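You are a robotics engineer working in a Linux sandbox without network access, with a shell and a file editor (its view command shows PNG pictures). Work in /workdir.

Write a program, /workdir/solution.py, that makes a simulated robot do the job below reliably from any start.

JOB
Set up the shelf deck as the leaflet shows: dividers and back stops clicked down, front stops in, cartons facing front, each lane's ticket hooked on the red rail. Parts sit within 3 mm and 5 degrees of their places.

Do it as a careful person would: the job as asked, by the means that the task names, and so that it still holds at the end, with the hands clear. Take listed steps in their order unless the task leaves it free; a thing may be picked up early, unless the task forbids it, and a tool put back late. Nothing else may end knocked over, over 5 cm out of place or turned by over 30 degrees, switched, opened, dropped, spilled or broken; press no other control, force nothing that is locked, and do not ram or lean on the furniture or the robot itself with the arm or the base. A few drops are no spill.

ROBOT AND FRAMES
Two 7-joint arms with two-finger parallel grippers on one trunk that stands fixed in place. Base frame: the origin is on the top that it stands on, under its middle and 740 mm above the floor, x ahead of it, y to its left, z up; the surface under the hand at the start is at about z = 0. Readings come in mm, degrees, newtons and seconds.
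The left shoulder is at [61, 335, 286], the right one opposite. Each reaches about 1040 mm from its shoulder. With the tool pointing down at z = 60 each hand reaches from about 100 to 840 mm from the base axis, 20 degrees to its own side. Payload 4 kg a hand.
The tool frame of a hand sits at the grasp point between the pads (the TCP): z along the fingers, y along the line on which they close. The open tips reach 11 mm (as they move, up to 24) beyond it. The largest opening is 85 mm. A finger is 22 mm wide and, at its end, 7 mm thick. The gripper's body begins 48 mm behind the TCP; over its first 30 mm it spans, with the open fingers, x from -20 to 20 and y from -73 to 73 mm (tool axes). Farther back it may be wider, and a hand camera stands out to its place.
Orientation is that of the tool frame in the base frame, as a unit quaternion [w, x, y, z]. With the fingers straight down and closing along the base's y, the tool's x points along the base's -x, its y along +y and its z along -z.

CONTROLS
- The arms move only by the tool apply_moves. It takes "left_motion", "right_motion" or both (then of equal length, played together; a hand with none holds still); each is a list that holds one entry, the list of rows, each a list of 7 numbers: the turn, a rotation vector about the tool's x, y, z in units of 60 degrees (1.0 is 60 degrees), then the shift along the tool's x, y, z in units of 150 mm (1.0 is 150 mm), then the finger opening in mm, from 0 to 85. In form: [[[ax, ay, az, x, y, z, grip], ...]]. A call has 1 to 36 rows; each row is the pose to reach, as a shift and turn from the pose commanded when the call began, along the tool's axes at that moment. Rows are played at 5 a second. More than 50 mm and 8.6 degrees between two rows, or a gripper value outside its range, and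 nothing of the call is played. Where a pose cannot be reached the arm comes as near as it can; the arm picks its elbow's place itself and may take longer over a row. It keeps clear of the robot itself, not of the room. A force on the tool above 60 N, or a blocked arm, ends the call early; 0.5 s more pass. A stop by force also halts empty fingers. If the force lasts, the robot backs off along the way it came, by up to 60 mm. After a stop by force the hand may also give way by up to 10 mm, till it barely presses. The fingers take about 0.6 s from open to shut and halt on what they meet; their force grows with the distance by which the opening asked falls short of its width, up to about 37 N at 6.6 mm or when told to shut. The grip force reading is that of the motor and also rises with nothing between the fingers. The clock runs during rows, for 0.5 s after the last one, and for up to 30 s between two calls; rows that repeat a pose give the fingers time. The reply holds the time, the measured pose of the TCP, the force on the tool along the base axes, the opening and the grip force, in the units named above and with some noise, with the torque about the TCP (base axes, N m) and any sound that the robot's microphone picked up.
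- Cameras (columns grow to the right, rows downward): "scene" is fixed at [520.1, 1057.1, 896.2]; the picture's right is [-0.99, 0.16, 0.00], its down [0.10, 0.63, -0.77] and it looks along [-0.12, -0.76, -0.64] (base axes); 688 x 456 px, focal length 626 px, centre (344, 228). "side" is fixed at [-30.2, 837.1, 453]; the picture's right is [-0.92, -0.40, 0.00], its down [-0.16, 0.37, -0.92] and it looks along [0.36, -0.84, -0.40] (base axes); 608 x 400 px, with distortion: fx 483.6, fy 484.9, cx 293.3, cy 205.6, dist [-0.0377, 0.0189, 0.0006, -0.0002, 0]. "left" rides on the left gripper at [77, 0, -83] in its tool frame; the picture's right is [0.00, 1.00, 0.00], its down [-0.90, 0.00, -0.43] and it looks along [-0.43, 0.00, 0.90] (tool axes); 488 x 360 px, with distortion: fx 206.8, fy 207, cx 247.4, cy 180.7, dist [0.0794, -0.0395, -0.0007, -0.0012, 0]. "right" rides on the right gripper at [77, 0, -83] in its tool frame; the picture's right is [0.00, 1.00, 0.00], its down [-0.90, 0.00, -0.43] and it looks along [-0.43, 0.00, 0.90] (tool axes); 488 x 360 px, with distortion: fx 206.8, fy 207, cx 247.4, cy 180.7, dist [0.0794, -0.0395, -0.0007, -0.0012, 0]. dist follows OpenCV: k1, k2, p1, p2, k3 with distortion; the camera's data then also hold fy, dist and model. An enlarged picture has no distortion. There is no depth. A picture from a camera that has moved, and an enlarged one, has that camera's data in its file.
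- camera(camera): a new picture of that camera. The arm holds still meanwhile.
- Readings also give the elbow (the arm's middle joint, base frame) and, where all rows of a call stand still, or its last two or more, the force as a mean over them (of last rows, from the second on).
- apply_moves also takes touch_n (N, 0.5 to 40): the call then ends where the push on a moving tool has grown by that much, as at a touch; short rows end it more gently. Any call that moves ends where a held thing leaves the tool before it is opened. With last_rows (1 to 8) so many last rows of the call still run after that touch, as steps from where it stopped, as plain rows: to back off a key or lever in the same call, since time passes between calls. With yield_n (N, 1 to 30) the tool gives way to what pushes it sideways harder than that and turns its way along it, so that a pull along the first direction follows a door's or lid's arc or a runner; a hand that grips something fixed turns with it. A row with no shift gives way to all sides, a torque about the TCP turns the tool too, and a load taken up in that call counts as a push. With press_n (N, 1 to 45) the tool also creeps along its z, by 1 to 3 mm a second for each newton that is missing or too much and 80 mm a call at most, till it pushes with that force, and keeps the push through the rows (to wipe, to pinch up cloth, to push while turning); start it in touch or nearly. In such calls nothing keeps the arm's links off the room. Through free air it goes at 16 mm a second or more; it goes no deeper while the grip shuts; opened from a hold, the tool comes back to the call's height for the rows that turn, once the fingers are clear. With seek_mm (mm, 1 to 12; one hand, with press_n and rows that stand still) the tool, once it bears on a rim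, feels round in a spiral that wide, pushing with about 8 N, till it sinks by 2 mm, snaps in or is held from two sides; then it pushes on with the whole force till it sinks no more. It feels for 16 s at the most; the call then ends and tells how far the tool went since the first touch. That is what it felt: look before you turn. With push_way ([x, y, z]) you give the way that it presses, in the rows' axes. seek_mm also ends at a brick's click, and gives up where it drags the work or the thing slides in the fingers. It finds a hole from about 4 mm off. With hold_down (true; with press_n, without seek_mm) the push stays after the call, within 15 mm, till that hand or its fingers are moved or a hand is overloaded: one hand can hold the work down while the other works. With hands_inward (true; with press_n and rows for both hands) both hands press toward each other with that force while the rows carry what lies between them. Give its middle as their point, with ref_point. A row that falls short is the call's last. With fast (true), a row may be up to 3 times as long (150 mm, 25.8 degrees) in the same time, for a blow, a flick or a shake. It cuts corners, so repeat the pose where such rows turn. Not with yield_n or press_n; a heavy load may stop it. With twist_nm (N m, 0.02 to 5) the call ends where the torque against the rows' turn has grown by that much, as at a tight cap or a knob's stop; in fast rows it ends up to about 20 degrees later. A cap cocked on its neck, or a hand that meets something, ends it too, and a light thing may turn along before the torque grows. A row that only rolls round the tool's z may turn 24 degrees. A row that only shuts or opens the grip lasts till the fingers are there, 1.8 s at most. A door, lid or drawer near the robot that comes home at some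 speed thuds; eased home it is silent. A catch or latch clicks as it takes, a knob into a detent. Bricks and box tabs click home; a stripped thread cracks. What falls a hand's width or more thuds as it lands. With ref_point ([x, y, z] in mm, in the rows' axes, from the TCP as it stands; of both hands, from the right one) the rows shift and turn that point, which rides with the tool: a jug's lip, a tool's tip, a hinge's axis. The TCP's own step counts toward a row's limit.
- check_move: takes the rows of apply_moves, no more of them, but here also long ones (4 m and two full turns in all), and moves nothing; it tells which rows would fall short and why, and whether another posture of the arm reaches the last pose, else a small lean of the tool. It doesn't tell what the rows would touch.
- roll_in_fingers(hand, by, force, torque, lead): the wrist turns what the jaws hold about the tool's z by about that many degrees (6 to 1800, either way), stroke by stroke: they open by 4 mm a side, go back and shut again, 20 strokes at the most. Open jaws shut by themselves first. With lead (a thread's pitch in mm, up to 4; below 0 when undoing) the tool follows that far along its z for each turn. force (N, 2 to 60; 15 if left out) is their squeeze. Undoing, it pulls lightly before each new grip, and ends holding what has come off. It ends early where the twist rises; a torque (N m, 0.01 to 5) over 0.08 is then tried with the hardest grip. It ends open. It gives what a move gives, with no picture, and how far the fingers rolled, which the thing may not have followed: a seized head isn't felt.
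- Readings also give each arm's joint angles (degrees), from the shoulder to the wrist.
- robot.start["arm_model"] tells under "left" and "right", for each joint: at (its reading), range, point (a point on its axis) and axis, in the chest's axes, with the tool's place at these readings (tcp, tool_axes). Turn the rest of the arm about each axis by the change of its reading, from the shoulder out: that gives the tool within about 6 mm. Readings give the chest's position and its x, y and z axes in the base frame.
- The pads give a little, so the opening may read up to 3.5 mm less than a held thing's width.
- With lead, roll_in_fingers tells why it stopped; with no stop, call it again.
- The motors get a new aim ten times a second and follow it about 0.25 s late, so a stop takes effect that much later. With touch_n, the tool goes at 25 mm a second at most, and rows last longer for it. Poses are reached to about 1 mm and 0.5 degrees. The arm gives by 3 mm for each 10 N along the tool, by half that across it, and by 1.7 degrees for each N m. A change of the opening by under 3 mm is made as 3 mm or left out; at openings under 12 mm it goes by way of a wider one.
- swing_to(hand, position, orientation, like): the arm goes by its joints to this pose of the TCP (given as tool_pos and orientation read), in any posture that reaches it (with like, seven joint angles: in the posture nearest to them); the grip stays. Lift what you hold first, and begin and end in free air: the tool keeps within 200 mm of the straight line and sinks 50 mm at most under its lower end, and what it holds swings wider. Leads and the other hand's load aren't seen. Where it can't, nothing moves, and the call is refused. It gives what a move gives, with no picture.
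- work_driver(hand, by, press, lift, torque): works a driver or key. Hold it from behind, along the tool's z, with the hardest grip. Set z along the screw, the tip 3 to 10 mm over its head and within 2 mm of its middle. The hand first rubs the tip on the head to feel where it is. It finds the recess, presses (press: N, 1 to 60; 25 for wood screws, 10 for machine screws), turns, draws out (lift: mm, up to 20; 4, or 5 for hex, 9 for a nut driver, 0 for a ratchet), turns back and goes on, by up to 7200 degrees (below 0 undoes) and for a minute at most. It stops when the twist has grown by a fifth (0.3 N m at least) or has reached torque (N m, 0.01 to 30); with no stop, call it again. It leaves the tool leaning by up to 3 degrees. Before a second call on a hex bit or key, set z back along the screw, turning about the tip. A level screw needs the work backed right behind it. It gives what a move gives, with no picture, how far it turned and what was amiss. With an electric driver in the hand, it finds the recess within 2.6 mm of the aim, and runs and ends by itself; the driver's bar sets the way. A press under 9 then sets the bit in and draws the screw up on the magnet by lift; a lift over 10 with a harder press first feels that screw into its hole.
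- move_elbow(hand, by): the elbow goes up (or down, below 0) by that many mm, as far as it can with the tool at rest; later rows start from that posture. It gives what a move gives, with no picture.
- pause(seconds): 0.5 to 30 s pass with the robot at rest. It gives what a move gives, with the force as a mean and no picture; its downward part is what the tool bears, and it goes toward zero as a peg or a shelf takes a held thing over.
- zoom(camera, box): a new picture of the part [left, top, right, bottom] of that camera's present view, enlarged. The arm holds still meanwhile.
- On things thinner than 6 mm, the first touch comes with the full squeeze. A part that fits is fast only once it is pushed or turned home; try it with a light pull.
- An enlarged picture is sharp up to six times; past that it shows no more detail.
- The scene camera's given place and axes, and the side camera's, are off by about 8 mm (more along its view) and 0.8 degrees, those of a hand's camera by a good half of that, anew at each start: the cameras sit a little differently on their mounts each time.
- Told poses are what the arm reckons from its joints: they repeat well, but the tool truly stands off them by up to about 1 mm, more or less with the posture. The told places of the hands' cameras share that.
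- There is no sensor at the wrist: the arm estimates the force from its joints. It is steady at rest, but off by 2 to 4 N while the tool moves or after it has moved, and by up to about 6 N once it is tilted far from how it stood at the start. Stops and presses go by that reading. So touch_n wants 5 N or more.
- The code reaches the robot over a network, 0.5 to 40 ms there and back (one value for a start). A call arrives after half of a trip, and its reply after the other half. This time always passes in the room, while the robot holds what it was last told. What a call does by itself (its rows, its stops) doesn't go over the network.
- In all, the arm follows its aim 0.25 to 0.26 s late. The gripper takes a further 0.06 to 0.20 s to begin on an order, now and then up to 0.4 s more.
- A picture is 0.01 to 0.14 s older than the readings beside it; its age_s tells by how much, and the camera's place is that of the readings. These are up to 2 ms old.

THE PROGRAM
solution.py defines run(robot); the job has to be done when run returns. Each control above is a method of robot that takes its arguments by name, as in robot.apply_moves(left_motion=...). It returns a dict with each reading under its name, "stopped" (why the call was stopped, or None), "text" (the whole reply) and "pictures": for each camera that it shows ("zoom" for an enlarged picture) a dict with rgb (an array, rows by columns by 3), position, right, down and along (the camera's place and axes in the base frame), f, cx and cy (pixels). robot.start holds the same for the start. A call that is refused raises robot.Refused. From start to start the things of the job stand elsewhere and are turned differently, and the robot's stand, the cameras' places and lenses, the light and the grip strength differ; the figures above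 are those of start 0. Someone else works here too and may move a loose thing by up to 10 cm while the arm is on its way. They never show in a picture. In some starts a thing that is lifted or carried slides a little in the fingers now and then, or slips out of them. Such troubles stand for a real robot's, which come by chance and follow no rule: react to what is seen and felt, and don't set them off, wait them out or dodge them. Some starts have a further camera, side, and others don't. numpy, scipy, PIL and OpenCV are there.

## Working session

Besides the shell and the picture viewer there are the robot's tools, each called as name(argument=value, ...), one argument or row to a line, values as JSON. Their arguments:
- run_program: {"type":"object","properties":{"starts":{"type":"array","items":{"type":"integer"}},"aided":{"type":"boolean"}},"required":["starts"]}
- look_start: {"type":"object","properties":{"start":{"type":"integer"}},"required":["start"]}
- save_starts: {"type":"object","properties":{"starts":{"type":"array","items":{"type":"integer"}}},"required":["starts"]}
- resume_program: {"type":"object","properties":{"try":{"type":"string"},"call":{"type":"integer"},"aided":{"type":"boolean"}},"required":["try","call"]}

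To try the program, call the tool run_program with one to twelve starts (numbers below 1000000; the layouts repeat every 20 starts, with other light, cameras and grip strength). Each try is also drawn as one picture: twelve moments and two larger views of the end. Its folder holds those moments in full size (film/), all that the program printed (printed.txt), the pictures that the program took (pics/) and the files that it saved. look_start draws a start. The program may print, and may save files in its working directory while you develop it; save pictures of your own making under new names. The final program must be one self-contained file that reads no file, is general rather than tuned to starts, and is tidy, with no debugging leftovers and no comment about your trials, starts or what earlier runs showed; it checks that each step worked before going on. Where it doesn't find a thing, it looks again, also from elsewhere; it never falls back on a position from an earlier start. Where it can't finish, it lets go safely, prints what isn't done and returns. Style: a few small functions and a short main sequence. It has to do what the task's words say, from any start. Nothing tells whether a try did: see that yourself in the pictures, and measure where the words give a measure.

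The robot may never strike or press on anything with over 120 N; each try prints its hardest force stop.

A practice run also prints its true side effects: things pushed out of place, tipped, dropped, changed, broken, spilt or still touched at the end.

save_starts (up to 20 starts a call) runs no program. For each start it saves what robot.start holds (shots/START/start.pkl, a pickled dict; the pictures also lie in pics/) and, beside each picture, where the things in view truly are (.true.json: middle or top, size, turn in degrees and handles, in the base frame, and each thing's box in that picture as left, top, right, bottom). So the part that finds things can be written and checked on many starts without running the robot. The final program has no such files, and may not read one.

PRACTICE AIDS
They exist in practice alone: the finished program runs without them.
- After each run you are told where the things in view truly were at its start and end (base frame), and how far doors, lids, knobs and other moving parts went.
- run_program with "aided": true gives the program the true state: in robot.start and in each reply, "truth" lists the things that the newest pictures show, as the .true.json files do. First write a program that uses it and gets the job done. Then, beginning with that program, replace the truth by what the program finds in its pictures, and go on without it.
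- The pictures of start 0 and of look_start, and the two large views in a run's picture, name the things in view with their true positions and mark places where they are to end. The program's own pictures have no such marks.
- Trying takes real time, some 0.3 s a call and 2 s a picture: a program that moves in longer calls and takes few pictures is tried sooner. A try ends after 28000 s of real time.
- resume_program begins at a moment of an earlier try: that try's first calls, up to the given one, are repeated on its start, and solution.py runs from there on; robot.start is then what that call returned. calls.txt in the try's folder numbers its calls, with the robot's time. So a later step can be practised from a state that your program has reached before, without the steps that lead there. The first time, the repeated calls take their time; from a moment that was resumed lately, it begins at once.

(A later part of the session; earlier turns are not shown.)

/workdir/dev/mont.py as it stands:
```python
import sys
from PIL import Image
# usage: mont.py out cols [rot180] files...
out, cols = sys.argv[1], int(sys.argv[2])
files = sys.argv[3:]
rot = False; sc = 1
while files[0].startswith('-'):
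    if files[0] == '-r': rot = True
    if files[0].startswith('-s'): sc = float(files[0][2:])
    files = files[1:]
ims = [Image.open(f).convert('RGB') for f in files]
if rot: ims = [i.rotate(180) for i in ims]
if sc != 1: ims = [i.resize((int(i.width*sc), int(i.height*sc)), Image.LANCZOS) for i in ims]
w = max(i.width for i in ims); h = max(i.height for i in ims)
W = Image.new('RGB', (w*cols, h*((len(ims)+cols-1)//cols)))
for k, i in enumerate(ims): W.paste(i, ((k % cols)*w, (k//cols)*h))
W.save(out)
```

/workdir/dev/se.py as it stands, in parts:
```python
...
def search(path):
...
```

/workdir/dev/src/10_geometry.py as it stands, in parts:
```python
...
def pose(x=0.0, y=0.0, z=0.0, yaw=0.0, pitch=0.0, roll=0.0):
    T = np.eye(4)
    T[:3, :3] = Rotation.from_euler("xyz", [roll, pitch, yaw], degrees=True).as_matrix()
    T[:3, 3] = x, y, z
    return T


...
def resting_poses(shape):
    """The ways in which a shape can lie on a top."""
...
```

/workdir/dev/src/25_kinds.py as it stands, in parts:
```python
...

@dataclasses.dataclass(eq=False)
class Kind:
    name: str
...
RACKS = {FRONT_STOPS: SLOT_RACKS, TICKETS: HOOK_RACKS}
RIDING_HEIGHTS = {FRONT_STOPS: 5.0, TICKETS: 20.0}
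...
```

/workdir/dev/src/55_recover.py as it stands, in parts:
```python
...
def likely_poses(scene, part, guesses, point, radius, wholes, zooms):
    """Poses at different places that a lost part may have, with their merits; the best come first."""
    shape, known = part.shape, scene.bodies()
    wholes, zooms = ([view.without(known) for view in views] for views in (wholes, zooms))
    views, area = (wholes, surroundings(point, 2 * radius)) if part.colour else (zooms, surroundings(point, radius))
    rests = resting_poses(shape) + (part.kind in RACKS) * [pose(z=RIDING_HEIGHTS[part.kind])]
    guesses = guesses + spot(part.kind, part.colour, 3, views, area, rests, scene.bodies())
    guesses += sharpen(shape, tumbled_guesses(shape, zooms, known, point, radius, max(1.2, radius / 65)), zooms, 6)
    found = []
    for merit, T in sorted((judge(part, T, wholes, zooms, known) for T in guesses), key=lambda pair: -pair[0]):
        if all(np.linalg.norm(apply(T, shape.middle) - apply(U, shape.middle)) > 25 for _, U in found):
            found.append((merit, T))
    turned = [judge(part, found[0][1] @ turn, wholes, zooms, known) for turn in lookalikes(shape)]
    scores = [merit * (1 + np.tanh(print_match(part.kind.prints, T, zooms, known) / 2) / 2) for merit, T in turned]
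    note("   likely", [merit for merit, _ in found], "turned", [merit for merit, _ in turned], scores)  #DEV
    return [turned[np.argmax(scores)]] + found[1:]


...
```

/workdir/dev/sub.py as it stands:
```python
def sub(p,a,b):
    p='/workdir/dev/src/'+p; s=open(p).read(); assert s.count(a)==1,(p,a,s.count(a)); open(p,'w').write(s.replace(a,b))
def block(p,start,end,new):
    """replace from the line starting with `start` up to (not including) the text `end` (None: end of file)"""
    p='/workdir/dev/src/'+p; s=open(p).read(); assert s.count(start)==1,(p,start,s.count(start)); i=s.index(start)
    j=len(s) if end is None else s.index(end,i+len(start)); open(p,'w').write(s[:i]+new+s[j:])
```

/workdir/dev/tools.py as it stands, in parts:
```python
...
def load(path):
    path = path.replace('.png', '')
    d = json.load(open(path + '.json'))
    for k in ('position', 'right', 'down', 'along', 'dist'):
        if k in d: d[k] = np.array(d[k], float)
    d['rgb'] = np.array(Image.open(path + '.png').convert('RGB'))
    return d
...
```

```bash
cd /workdir/dev; python3 - <<'EOF'
from sub import *
sub('55_recover.py','''resting_poses(shape) + (part.kind in RACKS) * [pose(z=RIDING_HEIGHTS[part.kind])]''','''resting_poses(shape) + [pose(z=z) for kind, z in RIDING_HEIGHTS.items() if kind is part.kind]''')
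sub('25_kinds.py','''@dataclasses.dataclass(eq=False)
class Kind:''','''@dataclasses.dataclass(eq=False, repr=False)
class Kind:''')
EOF
cd ..; python3 dev/ev.py 020_start30 | cut -c1-900; grep -vE "anchor|  go |option" runs/020_start33/log.txt | cut -c1-170 | tail -n 32 | head -40; grep "option leaflet" runs/020_start33/log.txt | cut -c1-120
```

```text
== 020_start30
  carton pink: c421:R1 NOGET L5 NOWAY R6 ok
  carton blue: c479:L0 HELDUP L0 HELDUP L0 HELDUP L0 HELDUP L0 HELDUP L0 HELDUP L0 HELDUP L0 HELDUP L0 HELDUP L0 HELDUP L0 HELDUP L0 HELDUP L0 HELDUP L0 HELDUP **FAILED**
  carton blue: ASIDE-carton L2 **END**
 275 c79  128.2    print ticket pink [214.1 -216.7 20.0 174.8 0.00 0.00] 1 [0.57 0.35]
 277 c82  130.7    print ticket pink [214.1 -216.7 20.0 -5.2 0.00 0.00] 1 [0.35 0.16]
 278 c85  131.7    print ticket pink [214.1 -216.7 20.0 -5.2 0.00 0.00] 0 [0.35 -0.28]
 279 c85  131.7    print ticket green [208.0 -294.3 20.0 -4.3 0.00 0.00] 0 [0.35 0.21]
 280 c88  133.0    print ticket green [208.0 -294.3 20.0 -4.3 0.00 0.00] 0 [0.35 -0.20]
 280 c88  133.0    print ticket blue [220.4 -138.7 20.0 175.2 0.00 0.00] 1 [1.08 0.35]
 281 c89  133.0    check: left hand would fall short: row 14, 15, 16 (row 14: joint 6, 7 at its end (1 is at the shoulder); short by 4.0 mm and 21.0 degrees; another post
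 282 c90  133.0    check: left hand would fall short: row 14, 15, 16 (row 14: joint 6, 7 at its end (1 is at the shoulder); short by 4.0 mm and 21.0 degrees; another post
 283 c91  133.0    check: left hand would fall short: row 14, 15, 16 (row 14: joint 6, 7 at its end (1 is at the shoulder); short by 4.0 mm and 22.0 degrees; another post
 285 c94  136.3   unwound right [1.50 -3.0 14.9 105.1 0.90 77.8 13.1]
 288 c97  138.8    check: left hand would fall short: row 14, 15, 16 (row 14: joint 6, 7 at its end (1 is at the shoulder); short by 4.0 mm and 21.0 degrees; another post
 289 c98  138.8    check: left hand would fall short: row 14, 15, 16 (row 14: joint 6, 7 at its end (1 is at the shoulder); short by 4.0 mm and 21.0 degrees; another post
 290 c99  138.8    check: left hand would fall short: row 14, 15, 16 (row 14: joint 6, 7 at its end (1 is at the shoulder); short by 4.0 mm and 22.0 degrees; another post
 292 c102 142.3   unwound left [4.3 -2.90 17.8 105.1 0.70 78.0 13.5]
 298 c105 148.1    panel 0 [[pink 150 -48.0] [green 0 nan] [blue 281 43.0]]
 298 c105 148.1    panel -135 [[pink 46 46.0] [green 0 nan] [blue 525 38.0]]
 300 c108 149.9    panel 0 [[pink 112 -46.0] [green 0 nan] [blue 324 42.5]]
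 300 c108 149.9    panel -135 [[pink 54 46.0] [green 0 nan] [blue 468 40.0]]
 303 c111 152.2    panel 0 [[pink 193 -47.0] [green 0 nan] [blue 245 44.0]]
 303 c111 152.2    panel -135 [[pink 36 47.0] [green 0 nan] [blue 632 -28.0]]
 308 c114 158.7   unwound left [1.40 -3.1 14.9 105.3 0.80 77.7 13.3]
 316 c119 169.0    panel 0 [[pink 158 -48.0] [green 0 nan] [blue 287 43.0]]
 316 c119 169.0    panel -135 [[pink 47 46.0] [green 0 nan] [blue 486 39.0]]
 318 c122 170.8    panel 0 [[pink 119 -45.0] [green 0 nan] [blue 329 43.0]]
 318 c122 170.8    panel -135 [[pink 62 45.0] [green 0 nan] [blue 465 41.0]]
 321 c125 173.1    panel 0 [[pink 207 -47.0] [green 0 nan] [blue 248 44.0]]
 321 c125 173.1    panel -135 [[pink 39 47.0] [green 0 nan] [blue 601 -22.0]]
 321 c125 173.1 FAILED the leaflet cannot be read
 321 c126 173.1    check: right hand would fall short: row 14, 15, 16 (row 14: joint 6, 7 at its end (1 is at the shoulder); short by 9.0 mm and 132.0 degrees; another po
 322 c127 173.1    check: right hand would fall short: row 14, 15, 16 (row 14: joint 6, 7 at its end (1 is at the shoulder); short by 9.0 mm and 132.0 degrees; another po
 323 c128 173.1    check: right hand would fall short: row 14, 15, 16 (row 14: joint 6, 7 at its end (1 is at the shoulder); short by 12.0 mm and 136.0 degrees; another p
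 328 c129 182.2   unwound right [-6.7 -2.90 7.2 105.0 0.40 77.8 13.7]
  99 c67   82.4    option leaflet None 0.44 [541.9 65.7 0.00 4.6 0.00 0.00] True
  99 c67   82.4    option leaflet None 0.25 [553.0 128.7 0.00 -1.87 0.00 0.00] True
```

```bash
cd /workdir; grep -E "print carton|print ticket" runs/020_start30/log.txt | cut -c1-130 | head -24; grep -E " c(4[2-4][0-9]|47[5-9]|48[0-4]) " runs/020_start30/log.txt | grep -vE "anchor|option" | cut -c1-420 | grep -E "check|HELD|STOP|unwound|plan" | head -14;  ls runs/020_start33/pics | tail -n 12 | tr '\n' ' '; ls runs/020_start33/pics/*zoom*.png | tail -n 1 | xargs -I{} python3 dev/mont.py view/a.png 3 {} runs/020_start33/pics/$(ls runs/020_start33/pics | grep -E "zoom.*png" | tail -n 6 | head -1) runs/020_start33/pics/000_scene.png
```

```text
 232 c66   81.2    print carton pink [495.0 -205.9 0.00 170.2 0.00 0.00] 1 [-0.07 -0.23 -1.54 -0.42]
 255 c69  114.7    print carton pink [495.0 -205.9 0.00 170.2 0.00 0.00] 0 [-0.26 -0.86 -1.83 -0.71]
 256 c69  114.7    print carton pink [405.4 -313.9 0.00 -6.0 0.00 0.00] 1 [0.23 0.18 -0.28 -0.57]
 258 c72  116.4    print carton pink [405.4 -313.9 0.00 174.0 0.00 0.00] 1 [0.06 -0.39 -0.87 -0.52]
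 259 c72  116.4    print carton green [531.3 -301.2 0.00 -3.4 0.00 0.00] 0 [0.72 0.13 -0.22 -0.90]
 260 c72  116.4    print carton green [411.1 -120.2 0.00 -16.1 0.00 0.00] 1 [1.22 -0.24 -0.32 -1.27]
 261 c72  116.4    print carton blue [489.8 -5.0 0.00 -9.1 0.00 0.00] 1 [1.80 -0.22 -0.18 -2.00]
 262 c72  116.4    print carton blue [417.7 -206.5 0.00 -12.5 0.00 0.00] 1 [0.88 -0.15 -0.43 -0.98]
 262 c72  116.4    print ticket pink [188.0 -223.8 20.0 -161.5 0.00 0.00] 1 [1.13 0.35]
 262 c72  116.4    print ticket green [213.0 -297.8 20.0 -161.5 0.00 0.00] 1 [1.15 0.35]
 263 c72  116.4    print ticket blue [163.0 -149.9 20.0 -161.6 0.00 0.00] 1 [0.92 0.35]
 838 c470 582.8    print carton pink [344.7 135.6 140.6 -0.13 0.26 0.37] 0 [-0.38 -1.35 -2.03 -0.93]
 914 c539 633.2    print carton blue [382.6 311.6 41.1 -0.13 -0.20 0.47] 0 [2.30 -0.50 -0.50 -2.41]
 778 c421 532.5 plan carton pink [405.4 -313.9 0.00 174.0 0.00 0.00] right total 0.97 w 34 pick [405.4 -313.9 105.0 84.0 -0.00 0.00] put [346.5 134.6 139.1 -89.9 0.01 0.01]  crowd 0.00 0.65
 784 c425 539.8    check: right hand would fall short: row 29, 30 (row 29: joint 6, 7 at its end (1 is at the shoulder); short by 8.0 mm and 105.0 degrees; another posture of the arm reaches the last pose)
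 787 c428 543.8   unwound left [5.3 -3.2 18.6 105.3 1.00 77.7 13.0]
 789 c431 546.1    check: right hand would fall short: row 29, 30 (row 29: joint 6, 7 at its end (1 is at the shoulder); short by 7.0 mm and 105.0 degrees; another posture of the arm reaches the last pose)
 790 c431 546.1 plan carton pink [495.0 -205.9 0.00 170.2 0.00 0.00] left total 5.1 w 56 pick [491.1 -205.3 100.9 -9.8 -20.0 0.00] put [350.5 134.6 134.9 -179.9 -20.0 -0.01]  crowd 0.00 0.00
 793 c434 551.5   unwound right [8.4 -3.3 21.6 105.4 1.10 77.7 12.9]
 796 c437 554.0    check: left hand would fall short: row 14, 15, 16, 17, 18 (row 14: joint 7 at its end (1 is at the shoulder); short by 4.0 mm and 24.0 degrees; another posture of the arm reaches the last pose)
 797 c438 554.0    check: left hand would fall short: row 14, 15, 16, 17, 18, 19 (row 14: joint 7 at its end (1 is at the shoulder); short by 4.0 mm and 26.0 degrees; another posture of the arm reaches the last pose)
 798 c439 554.0    check: left hand would fall short: row 14, 15, 16, 17, 18, 19 (row 14: joint 7 at its end (1 is at the shoulder); short by 4.0 mm and 28.0 degrees; another posture of the arm reaches the last pose)
 800 c442 557.2   unwound left [-1.60 -3.0 12.2 105.1 0.50 77.8 13.6]
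 801 c443 557.2    check: left hand would fall short: row 27, 28, 29, 30 (row 27: joint 7 at its end (1 is at the shoulder); short by 1.0 mm and 14.0 degrees; another posture of the arm reaches the last pose)
 802 c444 557.2    check: left hand would fall short: row 14, 15, 16 (row 14: joint 7 at its end (1 is at the shoulder); short by 2.0 mm and 13.0 degrees; another posture of the arm reaches the last pose)
 802 c445 557.2    check: left hand would fall short: row 14, 15, 16 (row 14: joint 7 at its end (1 is at the shoulder); short by 2.0 mm and 15.0 degrees; another posture of the arm reaches the last pose)
 803 c445 557.2 plan carton pink [495.0 -205.9 0.00 170.2 0.00 0.00] right total 6.3 w 56 pick [497.0 -206.3 101.4 170.2 -10.0 0.00] put [344.5 134.6 135.5 0.08 -10.0 0.01]  crowd 0.00 0.00
122_zoom.json 122_zoom.png 125_zoom.json 125_zoom.png 128_zoom.json 128_zoom.png 138_zoom.json 138_zoom.png 141_zoom.json 141_zoom.png 144_zoom.json 144_zoom.png 
```

View /workdir/view/a.png

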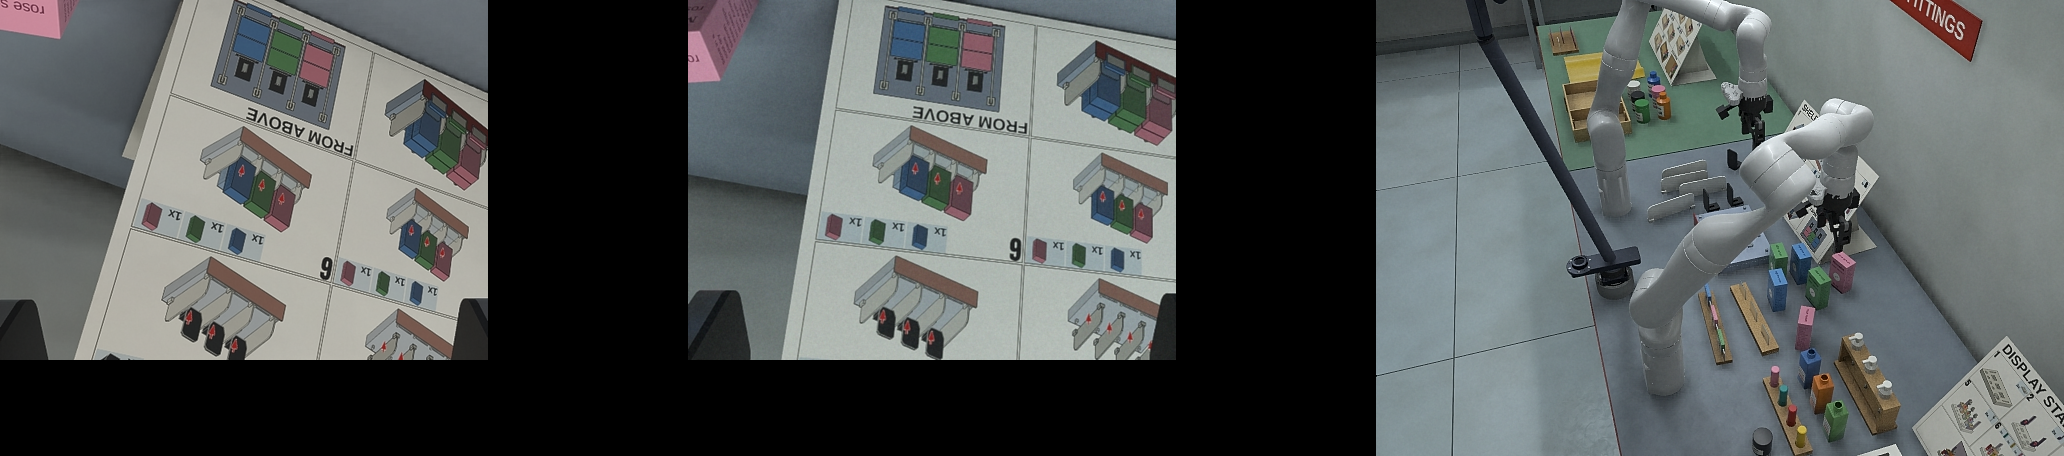

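```bash
cd /workdir; grep -E " c(47[0-9]|48[0-4]) " runs/020_start30/log.txt | grep -vE "anchor|option" | cut -c1-330 | tail -n 9; for d in runs/020_* runs/017_* runs/016_*; do echo -n "${d##*/}: "; grep "option leaflet" $d/log.txt | head -2 | awk '{printf "%s %s %s %s | ", $7,$8,$9,$11}'; echo; done | sed 's/_start/\//' | column -c 200; cat dev/data.py | head -30
```

```text
 838 c470 582.8   hold 1 0.96 [-0.37 0.10 0.30 -0.12 0.81 0.06]
 838 c470 582.8    print carton pink [344.7 135.6 140.6 -0.13 0.26 0.37] 0 [-0.38 -1.35 -2.03 -0.93]
 845 c472 589.6   touch -0.23 [-0.13 -0.14] [-0.10 -1.60 3.7]
 850 c477 593.4    bearings 2 0.75 [0.32 0.00 -0.02]
 851 c479 593.4   sits 1.00 [-0.89 -0.31 0.94 0.03 0.30 0.29] 1.18 0.42
 852 c479 593.4 plan carton blue [489.8 -5.0 0.00 -9.1 0.00 0.00] left total 0.11 w 56 pick [489.8 -5.0 101.6 170.9 0.00 0.00] put [346.7 6.6 135.6 -179.9 0.01 -0.01]  crowd 0.00 0.11
 857 c481 600.6   go left [489.8 -5.0 172.3] 22 [1.83 0.34] [65.4 29.4] [39.9 38.5 3.7 76.9 -2.50 64.9 -26.9] 614.9
 857 c483 600.6    check: left hand would fall short: row 9, 10 (row 9: the arm would meet the other arm; short by 12.0 mm and 1.0 degrees; no clear posture reaches the last pose from here; it does with the tool turned by [15.0, 0.0, 0.0] degrees about the base axes)
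 859 c484 600.6    check: right hand would fall short: row 1, 2, 3, 4, 5, 6, 7, 8, 9, 10, 11, 12, 13, 14, 15, 16 (row 1: the arm would meet the other arm; short by 26.0 mm and 0.0 degrees; another posture of the arm reaches the last pose)
"""Load a survey run, calibrated."""
import sys; sys.path.insert(0,'/workdir/dev')
from dbg import *
import t4, io, contextlib, re
def survey(s, run='010'):
    d=f'/workdir/runs/{run}_start{s}'
    fs=[f for f in sorted(glob.glob(d+'/pics/*.png')) if '/000_' not in f]
    arms={'left':FakeArm(),'right':FakeArm()}; whole={'left':[],'right':[]}; zooms={'left':[],'right':[]}
    for f in fs:
        n=f.split('_')[-1][:-4]
        if n!='zoom': cur=n; whole[n].append(vload(f,arms[n]))
        else: zooms[cur].append(vload(f,arms[cur]))
    cache=f'/workdir/view/cal_{run}_{s}.pkl'
    if not os.path.exists(cache):
        x=[float(v) for v in re.search(r'deck \[(.*?)\]',open(d+'/printed.txt').read()).group(1).split()]
        with contextlib.redirect_stdout(io.StringIO()):
            D=[t4.calib(arms[n],zooms[n][:4],pose(x[0],x[1])) for n in arms]
        pickle.dump((D,[a.mount for a in arms.values()]),open(cache,'wb'))
    D,M=pickle.load(open(cache,'rb'))
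    for a,m in zip(arms.values(),M): a.mount=m
    return D,whole,zooms
STARTS=[0,2,4,5,6,7,8,9,10]
if __name__=='__main__':
    for s in STARTS:
        D,w,z=survey(s); print(s,xyz(D[0]),xyz(D[1]),untwist(w['left'][0].arm.mount),untwist(w['right'][0].arm.mount))bash: column: command not found
```

```bash
cd /workdir; grep -E " c(48[4-9]) " runs/020_start30/log.txt | grep -vE "anchor|option" | cut -c1-380 | head -n 8 | tail -n 7; grep -E " go (right|left)" runs/020_start30/log.txt | awk '$2=="c467"||$2=="c464"||$2=="c465"||$2=="c466"||$2=="c463"||$2=="c462"' | cut -c1-200; for d in runs/020_* runs/017_*; do echo -n "${d##*/}: "; grep "option leaflet" $d/log.txt | head -2 | awk '{printf "%s %s %s %s | ", $7,$8,$9,$11}'; echo; done | sed 's/_start/\//' | paste - -
```

```text
 859 c484 600.6    check: right hand would fall short: row 1, 2, 3, 4, 5, 6, 7, 8, 9, 10, 11, 12, 13, 14, 15, 16 (row 1: the arm would meet the other arm; short by 26.0 mm and 0.0 degrees; another posture of the arm reaches the last pose)
 860 c485 600.6    check: right hand would fall short: row 3, 4, 5, 6, 7, 8, 9, 10, 11, 12, 13, 14, 15, 16, 17, 18, 19, 20, 21, 22, 23, 24, 25, 26, 27, 28 (row 3: the arm would meet the other arm; short by 22.0 mm and 7.0 degrees; another posture of the arm reaches the last pose)
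 863 c486 604.3   HELD clock: 604.3 | left_tool_pos: [490.6, -5.3, 171.1] | left_orientation: [-0.001, 0.997, -0.077, -0.002] | left_ft_force: [-1.8, 0.1, 0.6] | left_torque: [0.16, -0.29, -0.12] | left_finger_gap: 85.0 | left_gripper_force: 0.0 | left_joint angles: [39.9, 38.6, 3.7, 76.7, -2.5, 65.1, -27.0] | left_elbow: [264.9, 166.1, 614.9] | right_tool_pos: [343.5, 134.0, 1
 863 c486 604.3 TROUBLE the right arm was held up
 863 c486 604.3 plan carton blue [489.8 -5.0 0.00 -9.1 0.00 0.00] left total 0.11 w 56 pick [489.8 -5.0 101.6 170.9 0.00 0.00] put [346.7 6.6 135.6 -179.9 0.01 -0.01]  crowd 0.00 0.11
 865 c488 606.3   go left [489.8 -5.0 172.3] 1 [0.94 0.34] [65.5 29.5] [40.0 38.5 3.7 76.8 -2.50 65.0 -27.1] 615.0
 826 c464 575.3   go right [340.0 -400.0 330.0] 12 [1.79 0.16] [78.0 13.3] [14.5 -3.4 27.3 105.1 1.70 78.0 12.5] 706.1
 835 c467 582.8   go right [341.7 134.6 241.4] 26 [1.68 0.61] [67.7 112.8] [46.2 34.8 -31.0 76.2 28.5 71.6 99.1] 633.0
020/20: 0.55 [551.4 120.9 0.72 | 	020/23: 0.50 [486.8 139.9 9.4 | 
020/24: 0.65 [541.3 50.5 -3.3 | 	020/25: 0.46 [534.8 83.9 1.45 | 
020/26: 0.59 [539.5 117.8 1.85 | 	020/30: 0.49 [545.0 7.6 2.40 | 
020/32: 0.53 [560.6 111.1 4.3 | 	020/33: 0.44 [541.9 65.7 4.6 | 0.25 [553.0 128.7 -1.87 | 
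020/34: 0.49 [488.0 317.4 6.7 | 0.24 [501.6 320.1 -0.16 | 	020/37: 0.47 [546.6 204.2 -8.0 | 
020/38: 0.48 [473.0 289.8 -5.6 | 	020/39: 0.46 [553.5 71.0 -2.48 | 
017/0: 0.56 [552.5 120.5 0.78 | 	017/1: 0.47 [534.5 182.7 0.66 | 
017/10: 0.52 [545.8 8.0 2.70 | 	017/13: 0.57 [537.6 124.4 4.6 | 
017/14: 0.48 [488.9 317.8 6.6 | 	017/15: 0.50 [539.0 268.5 7.4 | 
017/16: 0.56 [524.5 128.3 -1.06 | 	017/17: 0.57 [548.8 203.7 -7.2 | 
017/18: 0.52 [473.3 290.4 -5.9 | 	017/19: 0.53 [552.9 69.8 -1.48 | 
017/5: 0.47 [534.2 85.2 1.50 | 	017/6: 0.55 [539.6 117.0 1.87 | 
```

```bash
cd /workdir; python3 - <<'EOF'
import glob,re,numpy as np,pickle
D={'left':[],'right':[]}
for f in glob.glob('runs/02*/log.txt')+glob.glob('runs/017*/log.txt'):
    for l in open(f):
        m=re.search(r' go (left|right) (.*)',l)
        if m:
            v=[float(x) for x in re.findall(r'-?\d+\.?\d*',m.group(2))]
            D[m.group(1)].append((v[7],v[14],v[13],v[15]))
for k,v in D.items():
    v=np.array(v)
    for s in (1,-1):
        e=(v[:,0]-s*v[:,1]); print(k,s,np.percentile(e,[0.5,5,50,95,99.5]).round(),(np.abs(e)>120).mean().round(3))
    print(len(v),'j7',v[:,1].min(),v[:,1].max(),'j6<0',(v[:,2]<0).mean(),'elbow',np.percentile(v[:,3],[0,1,10]))
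st=pickle.load(open('shots/0/start.pkl','rb')); print(st['arm_model']['left']['range'])
EOF
```

```text
left 1 [-317. -281.  -27.  219.  266.] 0.372
left -1 [-35. -14.   1.  13.  22.] 0.0
1352 j7 -138.3 165.4 j6<0 0.0 elbow [490.9   562.548 646.   ]
right 1 [-27. -15.   0.  28.  55.] 0.001
right -1 [-305. -272.    2.  214.  260.] 0.415
1229 j7 -175.2 172.1 j6<0 0.0 elbow [473.    556.912 625.18 ]
[[-175.0, 175.0], [-126.0, 126.0], [-175.0, 175.0], [2.0, 145.0], [-175.0, 175.0], [-117.0, 117.0], [-175.0, 175.0]]
```

```bash
cd /workdir && ls dev dev/src && wc -l dev/src/* && cat dev/build.sh && cat dev/sub.py
```

```text
dev:
_resume.py
build.sh
data.py
dbg.py
deck0.pkl
drops.py
ev.py
ex1.py
ex2.py
ex3.py
ex4.py
ex5.py
ex6.py
fitdev.py
lib0.py
lint.py
m1.py
m2.py
m3.py
m4.py
mont.py
notes.py
probe1.py
resume.py
se.py
src
src_ctx4
src_ctx5
st.py
sub.py
sum.py
t1.py
t10.py
t11.py
t12.py
t13.py
t14.py
t15.py
t16.py
t17.py
t18.py
t19.py
t2.py
t20.py
t21.py
t22.py
t23.py
t24.py
t25.py
t26.py
t27.py
t28.py
t29.py
t3.py
t30.py
t4.py
t5.py
t6.py
t7.py
t8.py
t9.py
tools.py

dev/src:
10_geometry.py
20_shapes.py
25_kinds.py
30_vision.py
35_search.py
40_arm.py
45_scene.py
50_survey.py
55_recover.py
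60_plan.py
70_handle.py
90_main.py
  170 dev/src/10_geometry.py
   60 dev/src/20_shapes.py
  103 dev/src/25_kinds.py
  195 dev/src/30_vision.py
  147 dev/src/35_search.py
  192 dev/src/40_arm.py
  125 dev/src/45_scene.py
  193 dev/src/50_survey.py
  121 dev/src/55_recover.py
  140 dev/src/60_plan.py
  232 dev/src/70_handle.py
  114 dev/src/90_main.py
 1792 total
#!/bin/sh
# build.sh [final] [extra.py ...]: concatenates the program's parts into solution.py; "final" drops the lines marked #DEV
cd /workdir
python3 - "$@" <<'PY'
import glob, sys
args = sys.argv[1:]
final = args[:1] == ["final"]
files = sorted(glob.glob("dev/src/*.py")) + ([] if final else ["dev/notes.py"]) + args[final:]
text = "\n\n\n".join(open(f).read().strip("\n") for f in files) + "\n"
if final:
    text = "".join(line for line in text.splitlines(True) if "#DEV" not in line)
compile(text, "solution.py", "exec")
open("solution.py", "w").write(text)
print(len(text.splitlines()), "lines")
PY
def sub(p,a,b):
    p='/workdir/dev/src/'+p; s=open(p).read(); assert s.count(a)==1,(p,a,s.count(a)); open(p,'w').write(s.replace(a,b))
def block(p,start,end,new):
    """replace from the line starting with `start` up to (not including) the text `end` (None: end of file)"""
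    p='/workdir/dev/src/'+p; s=open(p).read(); assert s.count(start)==1,(p,start,s.count(start)); i=s.index(start)
    j=len(s) if end is None else s.index(end,i+len(start)); open(p,'w').write(s[:i]+new+s[j:])
```

```bash
cd /workdir && cat dev/src/10_geometry.py dev/src/20_shapes.py dev/src/25_kinds.py
```

```text
import collections
import contextlib
import copy
import dataclasses
import functools
import itertools

import cv2
import numpy as np
from scipy import ndimage
from scipy.spatial import ConvexHull
from scipy.spatial.transform import Rotation


# ---------------------------------------------------------------- geometry (mm, degrees)

def pose(x=0.0, y=0.0, z=0.0, yaw=0.0, pitch=0.0, roll=0.0):
    T = np.eye(4)
    T[:3, :3] = Rotation.from_euler("xyz", [roll, pitch, yaw], degrees=True).as_matrix()
    T[:3, 3] = x, y, z
    return T


def twist(v):
    """The pose of a shift v[:3] and a rotation vector v[3:]."""
    T = np.eye(4)
    T[:3, :3] = Rotation.from_rotvec(np.radians(v[3:6])).as_matrix()
    T[:3, 3] = v[:3]
    return T


def untwist(T):
    return np.r_[T[:3, 3], np.degrees(Rotation.from_matrix(T[:3, :3]).as_rotvec())]


def inverse(T):
    return np.linalg.inv(T)


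def apply(T, points):
    return np.asarray(points, float) @ T[:3, :3].T + T[:3, 3]


def heading(T):
    return np.degrees(np.arctan2(T[1, 0], T[0, 0]))


def offset(A, B):
    """Distance and angle between two poses."""
    v = untwist(inverse(A) @ B)
    return np.linalg.norm(v[:3]), np.linalg.norm(v[3:])


def raised(T, by):
    return pose(z=by) @ T


def box(x0, x1, y0, y1, z0, z1):
    return np.array([[x, y, z] for x in (x0, x1) for y in (y0, y1) for z in (z0, z1)], float)


def plate(half_outline, axis, a, b):
    """A plate from a to b along an axis, its outline mirrored about the upright middle line."""
    return np.array([np.insert([s * u, z], axis, t) for u, z in half_outline for s in (-1, 1) for t in (a, b)], float)


def drum(radius, z0, z1):
    return np.array([[radius * np.cos(a), radius * np.sin(a), z] for a in np.arange(8) * np.pi / 4 for z in (z0, z1)])


def hole(x, y, z, half_x, half_y):
    return np.array([[x + a * half_x, y + b * half_y, z] for a, b in ((-1, -1), (1, -1), (1, 1), (-1, 1))], float)


class Shape:
    """Convex solids and the rims of holes, with points sampled along their edges."""

    def __init__(self, solids, rims=(), step=3.0, bevel=0.0):
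        self.planes = []
        self.corners = np.vstack(solids)
        self.half = np.ptp(self.corners, axis=0) / 2
        self.middle = self.corners.min(0) + self.half
        edges = []
        for corners in solids:
            hull = ConvexHull(corners)
            normals = hull.equations[:, :3]
            self.planes.append(np.unique(hull.equations.round(5), axis=0))
            for i, k in np.ndindex(hull.neighbors.shape):
                j = hull.neighbors[i, k]
                if j > i and normals[i] @ normals[j] < 0.999:
                    edges.append((*corners[np.delete(hull.simplices[i], k)], normals[i], normals[j]))
        for rim in rims:
            normal = np.cross(rim[1] - rim[0], rim[2] - rim[1])
            normal /= np.linalg.norm(normal)
            edges += [(a, b, normal, normal) for a, b in zip(rim, np.roll(rim, -1, axis=0))]
        samples = []
        for a, b, n1, n2 in edges:
            length = np.linalg.norm(b - a)
            count = int(np.clip(length / step, 1, 30))
            samples += [(a + (b - a) * (k + 0.5) / count, (b - a) / length, n1, n2) for k in range(count)]
        samples = np.array(samples)
        open_air = self.distance(samples[:, 0] + 0.3 * (samples[:, 2] + samples[:, 3])) > 0
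        self.sharp, self.tangents, self.n1, self.n2 = samples[open_air].transpose(1, 0, 2)
        self.frame = np.vstack([self.corners, self.sharp])
        self.points = self.sharp - bevel * (self.n1 + self.n2)

    def distance(self, points):
        """A lower bound of each point's distance to the solids, negative inside them."""
        return np.min([(points @ p[:, :3].T + p[:, 3]).max(axis=-1) for p in self.planes], axis=0)

    def nearest(self, points, limit):
        """The least distance of some points to the solids, if under a limit."""
        near = (np.abs(points - self.middle) < self.half + limit).all(1)
        return min(limit, self.distance(points[near]).min()) if near.any() else limit

    def hides(self, points, eye, margin=-0.05):
        """Which points have a solid between themselves and the eye."""
        rays = eye - points
        hidden = np.zeros(len(points), bool)
        for p in self.planes:
            slope = rays @ p[:, :3].T
            t = (margin - points @ p[:, :3].T - p[:, 3]) / np.where(np.abs(slope) < 1e-9, 1e-9, slope)
            enter = np.where(slope < 0, t, 0).max(axis=1).clip(0)
            leave = np.where(slope < 0, 1, t).min(axis=1).clip(None, 1)
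            hidden |= leave > enter
        return hidden

    def probes(self):
        """Points inside the shape, beginning near its middle, and points a little way outside it."""
        random = np.random.default_rng(0)
        points = random.uniform(self.corners.min(0) - 14, self.corners.max(0) + 14, (60000, 3))
        distance = self.distance(points)
        inside, outside = points[distance < -0.5][:60], points[(distance > 7) & (distance < 14)][:60]
        return inside[np.linalg.norm(inside - inside.mean(0), axis=1).argsort()], outside

    def seen_from(self, eye):
        rays = eye - self.points
        rays /= np.linalg.norm(rays, axis=1, keepdims=True)
        facing = np.maximum((rays * self.n1).sum(1), (rays * self.n2).sum(1)) > 0.05
        return facing & ~self.hides(self.sharp, eye)


def gap_between(shape, T, bodies, limit):
    """The least distance, if under a limit, from a shape at a pose to bodies, each a shape and its pose."""
    for other, U in bodies:
        M = inverse(U) @ T
        if np.linalg.norm(apply(M, shape.middle) - other.middle) < np.linalg.norm(shape.half) + np.linalg.norm(other.half) + limit:
            limit = shape.nearest(apply(inverse(M), other.frame), other.nearest(apply(M, shape.frame), max(limit, 0)))
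            if limit <= 0:
                return 0.0
    return limit


def lookalikes(shape):
    """The turns about its middle after which a shape takes up about the same room."""
    middle, turns = pose(*shape.middle), [twist(np.r_[0, 0, 0, v]) for v in Rotation.create_group("O").as_rotvec(degrees=True)]
    return [middle @ T @ inverse(middle) for T in turns if np.abs(np.abs(T[:3, :3]) @ shape.half - shape.half).max() < 2]


def resting_poses(shape):
    """The ways in which a shape can lie on a top."""
    hull, areas = ConvexHull(shape.corners), {}
    for corners, plane in zip(shape.corners[hull.simplices], hull.equations.round(3)):
        areas[tuple(plane)] = areas.get(tuple(plane), 0) + np.linalg.norm(np.cross(*(corners[1:] - corners[0]))) / 2
    rests = []
    for plane in (plane for plane, area in areas.items() if area > 0.04 * hull.area):
        rests.append(pose(z=-plane[3]))
        rests[-1][:3, :3] = Rotation.align_vectors([[0, 0, -1]], [plane[:3]])[0].as_matrix()
    return rests

# ---------------------------------------------------------------- the things of the job
# Every part's frame has x toward the shelf's back, y to the left and z up from its underside.

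DECK_TOP = 34.0
LANES = (64.0, 0.0, -64.0)
DIVIDER_LINES = (96.0, 32.0, -32.0, -96.0)

DECK = Shape(
    [box(-83.2, 86.8, -112, 112, 0, DECK_TOP), box(-85.9, -83.2, -112, 112, 0, DECK_TOP + 12)]
    + [box(x - 3.8, x + 3.8, y - 2.8, y + 2.8, DECK_TOP, DECK_TOP + 7.6) for x in (-69, 69) for y in DIVIDER_LINES]
    + [box(24.4, 39.6, y - 3.6, y + 3.6, DECK_TOP, DECK_TOP + 7.6) for y in LANES],
    [hole(-62.1, y, DECK_TOP, 1.9, 22.5) for y in LANES])
DIVIDER = Shape(
    [plate([(77, 1), (77, 43), (72.5, 53.3), (62, 58)], 1, -1.5, 1.5)]
    + [box(x - 8, x + 8, -7, 7, 0, 9) for x in (-69, 69)], step=2.0)
BACK_STOP = Shape(
    [plate([(14, 0), (21, 16), (21, 68), (15, 74)], 0, -20, -16), box(-16, 22, -14, 14, 0, 9)],
    [hole(0, 0, 9, 8.6, 4.65), hole(0, 0, 0, 8.6, 4.65)[::-1]], step=2.0)
FRONT_STOP = Shape([plate([(22, 0), (22, 42), (18, 46)], 0, -1.5, 1.5)], step=1.5)
CARTON = Shape([box(-17, 17, -28, 28, 0, 100)], bevel=0.33)
TICKET = Shape([box(-4.5, -2.2, -24, 24, 0, 22), box(-4.5, 4.3, -24, 24, 22, 38), box(2, 4.3, -24, 24, 11, 22)],
               [apply(pose(-4.55, pitch=-90), hole(15.2, 0, 0, 12.6, 21.4))], step=2.0)
SLOT_RACK = Shape([box(-22, 22, -115, 115, 0, 16)], [hole(0, y, 16, 1.9, 23) for y in (-78, 0, 78)], step=5.0)
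HOOK_RACK = Shape([box(-20, 20, -115, 115, 0, 12), box(-1, 1, -115, 115, 12, 42)], step=5.0)
LEAFLET_FACE = pose(pitch=30.2)
LEAFLET = Shape([apply(LEAFLET_FACE, box(0, 2, -213, 213, 0, 305))],
                [apply(LEAFLET_FACE @ pose(pitch=-90), hole(141, 0, 0, *half)) for half in ((133, 68), (44.3, 203))], step=10.0)

COLUMN = Shape([drum(54, 0, 330)], step=20.0)
TRUNK = Shape([drum(50, 0, 120)], step=20.0)

# Mean and spread of each colour, as View.tints gives it.
COLOURS = {"pink": [(0.1, 0.3, -0.22), (0.5, 0.13, 0.08)], "green": [(0.0, 0.08, 0.29), (0.5, 0.11, 0.1)],
           "blue": [(0.0, -0.45, 0.01), (0.5, 0.16, 0.07)], "grey": [(0.05, 0.1, 0.01), (0.4, 0.032, 0.035)],
           "black": [(-0.85, 0.09, 0.0), (0.38, 0.09, 0.06)], "wood": [(0.0, 0.68, 0.06), (0.5, 0.17, 0.08)]}


def tip_reach(gap):
    """How far the finger tips stand beyond the TCP."""
    return np.sqrt(57.5 ** 2 - (gap / 2 - 5.5) ** 2) - 33.3


@functools.lru_cache(maxsize=None)
def hand_shape(gap, whole=True):
    """The gripper in the tool frame; the whole hand also has its camera and the wrist."""
    y, tip = gap / 2, tip_reach(gap)
    elbow = np.interp(gap, [0, 50, 85], [57, 62, 63]), np.interp(gap, [0, 85], [-65, -90])

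    def link(half_x, outline):
        return [np.array([[x, s * u, z] for u, z in outline for x in (-half_x, half_x)]) for s in (-1, 1)]

    return Shape(
        link(11, [(y, tip), (y + 7, tip), (y + 8, tip - 38), (y, tip - 38)])
        + link(8, [(y + 7, tip - 14), (y + 15, tip - 36), (y + 32, tip - 49), (y + 2, tip - 50)])
        + link(19.5, [(y + 2, tip - 44), (y + 8, tip - 39), (y + 14, tip - 44), (19, -78), (7, -78)])
        + link(14, [(y + 22, tip - 46), (y + 31, tip - 48), (elbow[0] + 7, elbow[1]), (elbow[0] + 5, elbow[1] - 8), (30, -90)])
        + [box(-20, 20, -30, 30, -78, -48), box(-23, 23, -38, 38, -100, -78), drum(42, -150, -100)]
        + whole * [drum(48, -330, -150), box(60, 101, -16, 16, -117, -81), box(-62, 75, -21, 21, -124, -83),
                   box(20, 83, -47, 47, -170, -139)], step=7.0)
class Grasp:
    """The tool's pose in a part's frame, the width between the pads and how poor a hold it is."""

    def __init__(self, T, width, cost=0.0):
        self.pose, self.width, self.cost = T, width, cost

    def opening(self, slack):
        return max(13, round(self.width + slack))


def pinches(axis, width, point, over, cost=0.0):
    """Grasps from all round that close along one of a part's axes, with the tips so far over a point."""
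    y, u, v = np.roll(np.eye(3), -axis, axis=0)
    grasps = []
    for angle, flip in itertools.product(np.radians(range(0, 360, 10)), (1, -1)):
        z = np.cos(angle) * u + np.sin(angle) * v
        T = pose(*(point + (over - tip_reach(width)) * z))
        T[:3, :3] = np.c_[np.cross(flip * y, z), flip * y, z]
        grasps.append(Grasp(T, width, cost))
    return grasps


def printed(x, ys, zs, marked):
    """A face of a part as points, its normal, and which of the points lie on a white label."""
    y, z = (a.ravel() for a in np.meshgrid(np.linspace(*ys, 24), np.linspace(*zs, 24)))
    return np.c_[np.full(y.size, x), y, z], np.array([np.sign(x), 0, 0]), marked(y, z)


@dataclasses.dataclass(eq=False, repr=False)
class Kind:
    name: str
    shape: Shape
    grasps: list = ()
    hover: tuple = ()           # how far behind and over its place it is lined up
    gate: tuple = ()            # the same for a point on its way down
    clicks: bool = False
    soft: bool = False
    prints: list = ()           # faces that tell its front from its back
    flips: list = ()            # half turns after which its outline looks the same
    two_sided: bool = False


HALF_TURN = pose(yaw=180)
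DECKS, LEAFLETS = Kind("deck", DECK), Kind("leaflet", LEAFLET)
SLOT_RACKS, HOOK_RACKS = Kind("rack of the front stops", SLOT_RACK), Kind("rack of the tickets", HOOK_RACK)
DIVIDERS = Kind(
    "divider", DIVIDER, hover=(0, 28), gate=(0, 12), clicks=True, two_sided=True,
    grasps=pinches(1, 3, (0, 0, 47), 12) + pinches(1, 3, (-25, 0, 47), 12, 4) + pinches(1, 3, (25, 0, 47), 12, 4)
    + pinches(2, 9, (-69, 0, 4.5), -2.7, 4) + pinches(2, 9, (69, 0, 4.5), -2.7, 4)
    + pinches(2, 57, (-30, 0, 29.5), 1, 8) + pinches(2, 57, (30, 0, 29.5), 1, 8)
    + pinches(1, 3, (-58, 0, 38), 10, 10) + pinches(1, 3, (58, 0, 38), 10, 10))
BACK_STOPS = Kind(
    "back stop", BACK_STOP, hover=(0, 64), gate=(0, 12), clicks=True,
    grasps=pinches(0, 4, (-18, 0, 63), 11) + pinches(1, 42, (-18, 0, 60), 6, 6)
    + pinches(1, 28, (10, 0, 4.5), 12, 3) + pinches(2, 9, (14, 0, 4.5), 10, 2) + pinches(1, 42, (-18, 0, 30), 2, 8))
FRONT_STOPS = Kind(
    "front stop", FRONT_STOP, hover=(0, 72), gate=(0, 17), two_sided=True,
    grasps=pinches(0, 3, (0, 0, 37), 9) + pinches(1, 44, (0, 0, 34), 6, 3) + pinches(1, 44, (0, 0, 14), 1.2, 6)
    + pinches(0, 3, (0, 0, 23), 0, 8) + pinches(2, 46, (0, 0, 23), 1.2, 10))
CARTONS = Kind(
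    "carton", CARTON, hover=(-3, 106), gate=(1.4, 24), soft=True,
    grasps=pinches(0, 34, (0, 0, 90), 8) + pinches(1, 56, (0, 0, 90), 8) + pinches(0, 34, (0, 0, 90), 2, 2)
    + pinches(1, 56, (0, 0, 90), 2, 2) + pinches(0, 34, (0, 0, 40), 8, 4) + pinches(1, 56, (0, 0, 40), 8, 4)
    + pinches(0, 34, (0, 0, 12), 6, 8) + pinches(1, 56, (0, 0, 12), 6, 8),
    prints=[printed(-17, (-24, 24), (16, 64), lambda y, z: np.hypot(y, z - 44) < 12.5),
            printed(17, (-24, 24), (6, 64), lambda y, z: (abs(y) < 17) & (abs(z - 23) < 17))],
    flips=[pose(), HALF_TURN, pose(z=100, roll=180), pose(z=100, roll=180) @ HALF_TURN])
TICKETS = Kind(
    "ticket", TICKET, hover=(-8, 40), gate=(0.4, 16),
    grasps=pinches(1, 48, (-9, 0, 33), 5) + pinches(0, 8.8, (0, 0, 31), 5, 2) + pinches(1, 48, (0, 0, 10), 1, 6)
    + pinches(1, 48, (0, 0, 28), 1, 8) + pinches(2, 38, (-1, 0, 19), 2, 10),
    prints=[printed(-4.5, (-20, 20), (4, 37), lambda y, z: z < 27.8)], flips=[pose(), HALF_TURN])
RACKS = {FRONT_STOPS: SLOT_RACKS, TICKETS: HOOK_RACKS}
RIDING_HEIGHTS = {FRONT_STOPS: 5.0, TICKETS: 20.0}


def is_near(kind, T, place):
    """Whether a part at a pose is well within the bounds of a place."""
    middle = pose(*kind.shape.middle)
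    offsets = [offset(T @ middle, U @ middle) for U in [place] + kind.two_sided * [place @ HALF_TURN]]
    return any(distance < 2.5 and angle < 4.2 for distance, angle in offsets)


@dataclasses.dataclass(eq=False)
class Thing:
    kind: Kind
    colour: str
    pose: np.ndarray
    seat: np.ndarray = None     # its place in the deck's frame, once it sits there
    origin: np.ndarray = None   # where it was last taken from
    proof: np.ndarray = None    # how well each of its flips agrees with the print seen so far

    @property
    def shape(self):
        return self.kind.shape

    @property
    def corners(self):
        return apply(self.pose, self.shape.corners)

    @property
    def middle(self):
        return apply(self.pose, self.shape.middle)
```

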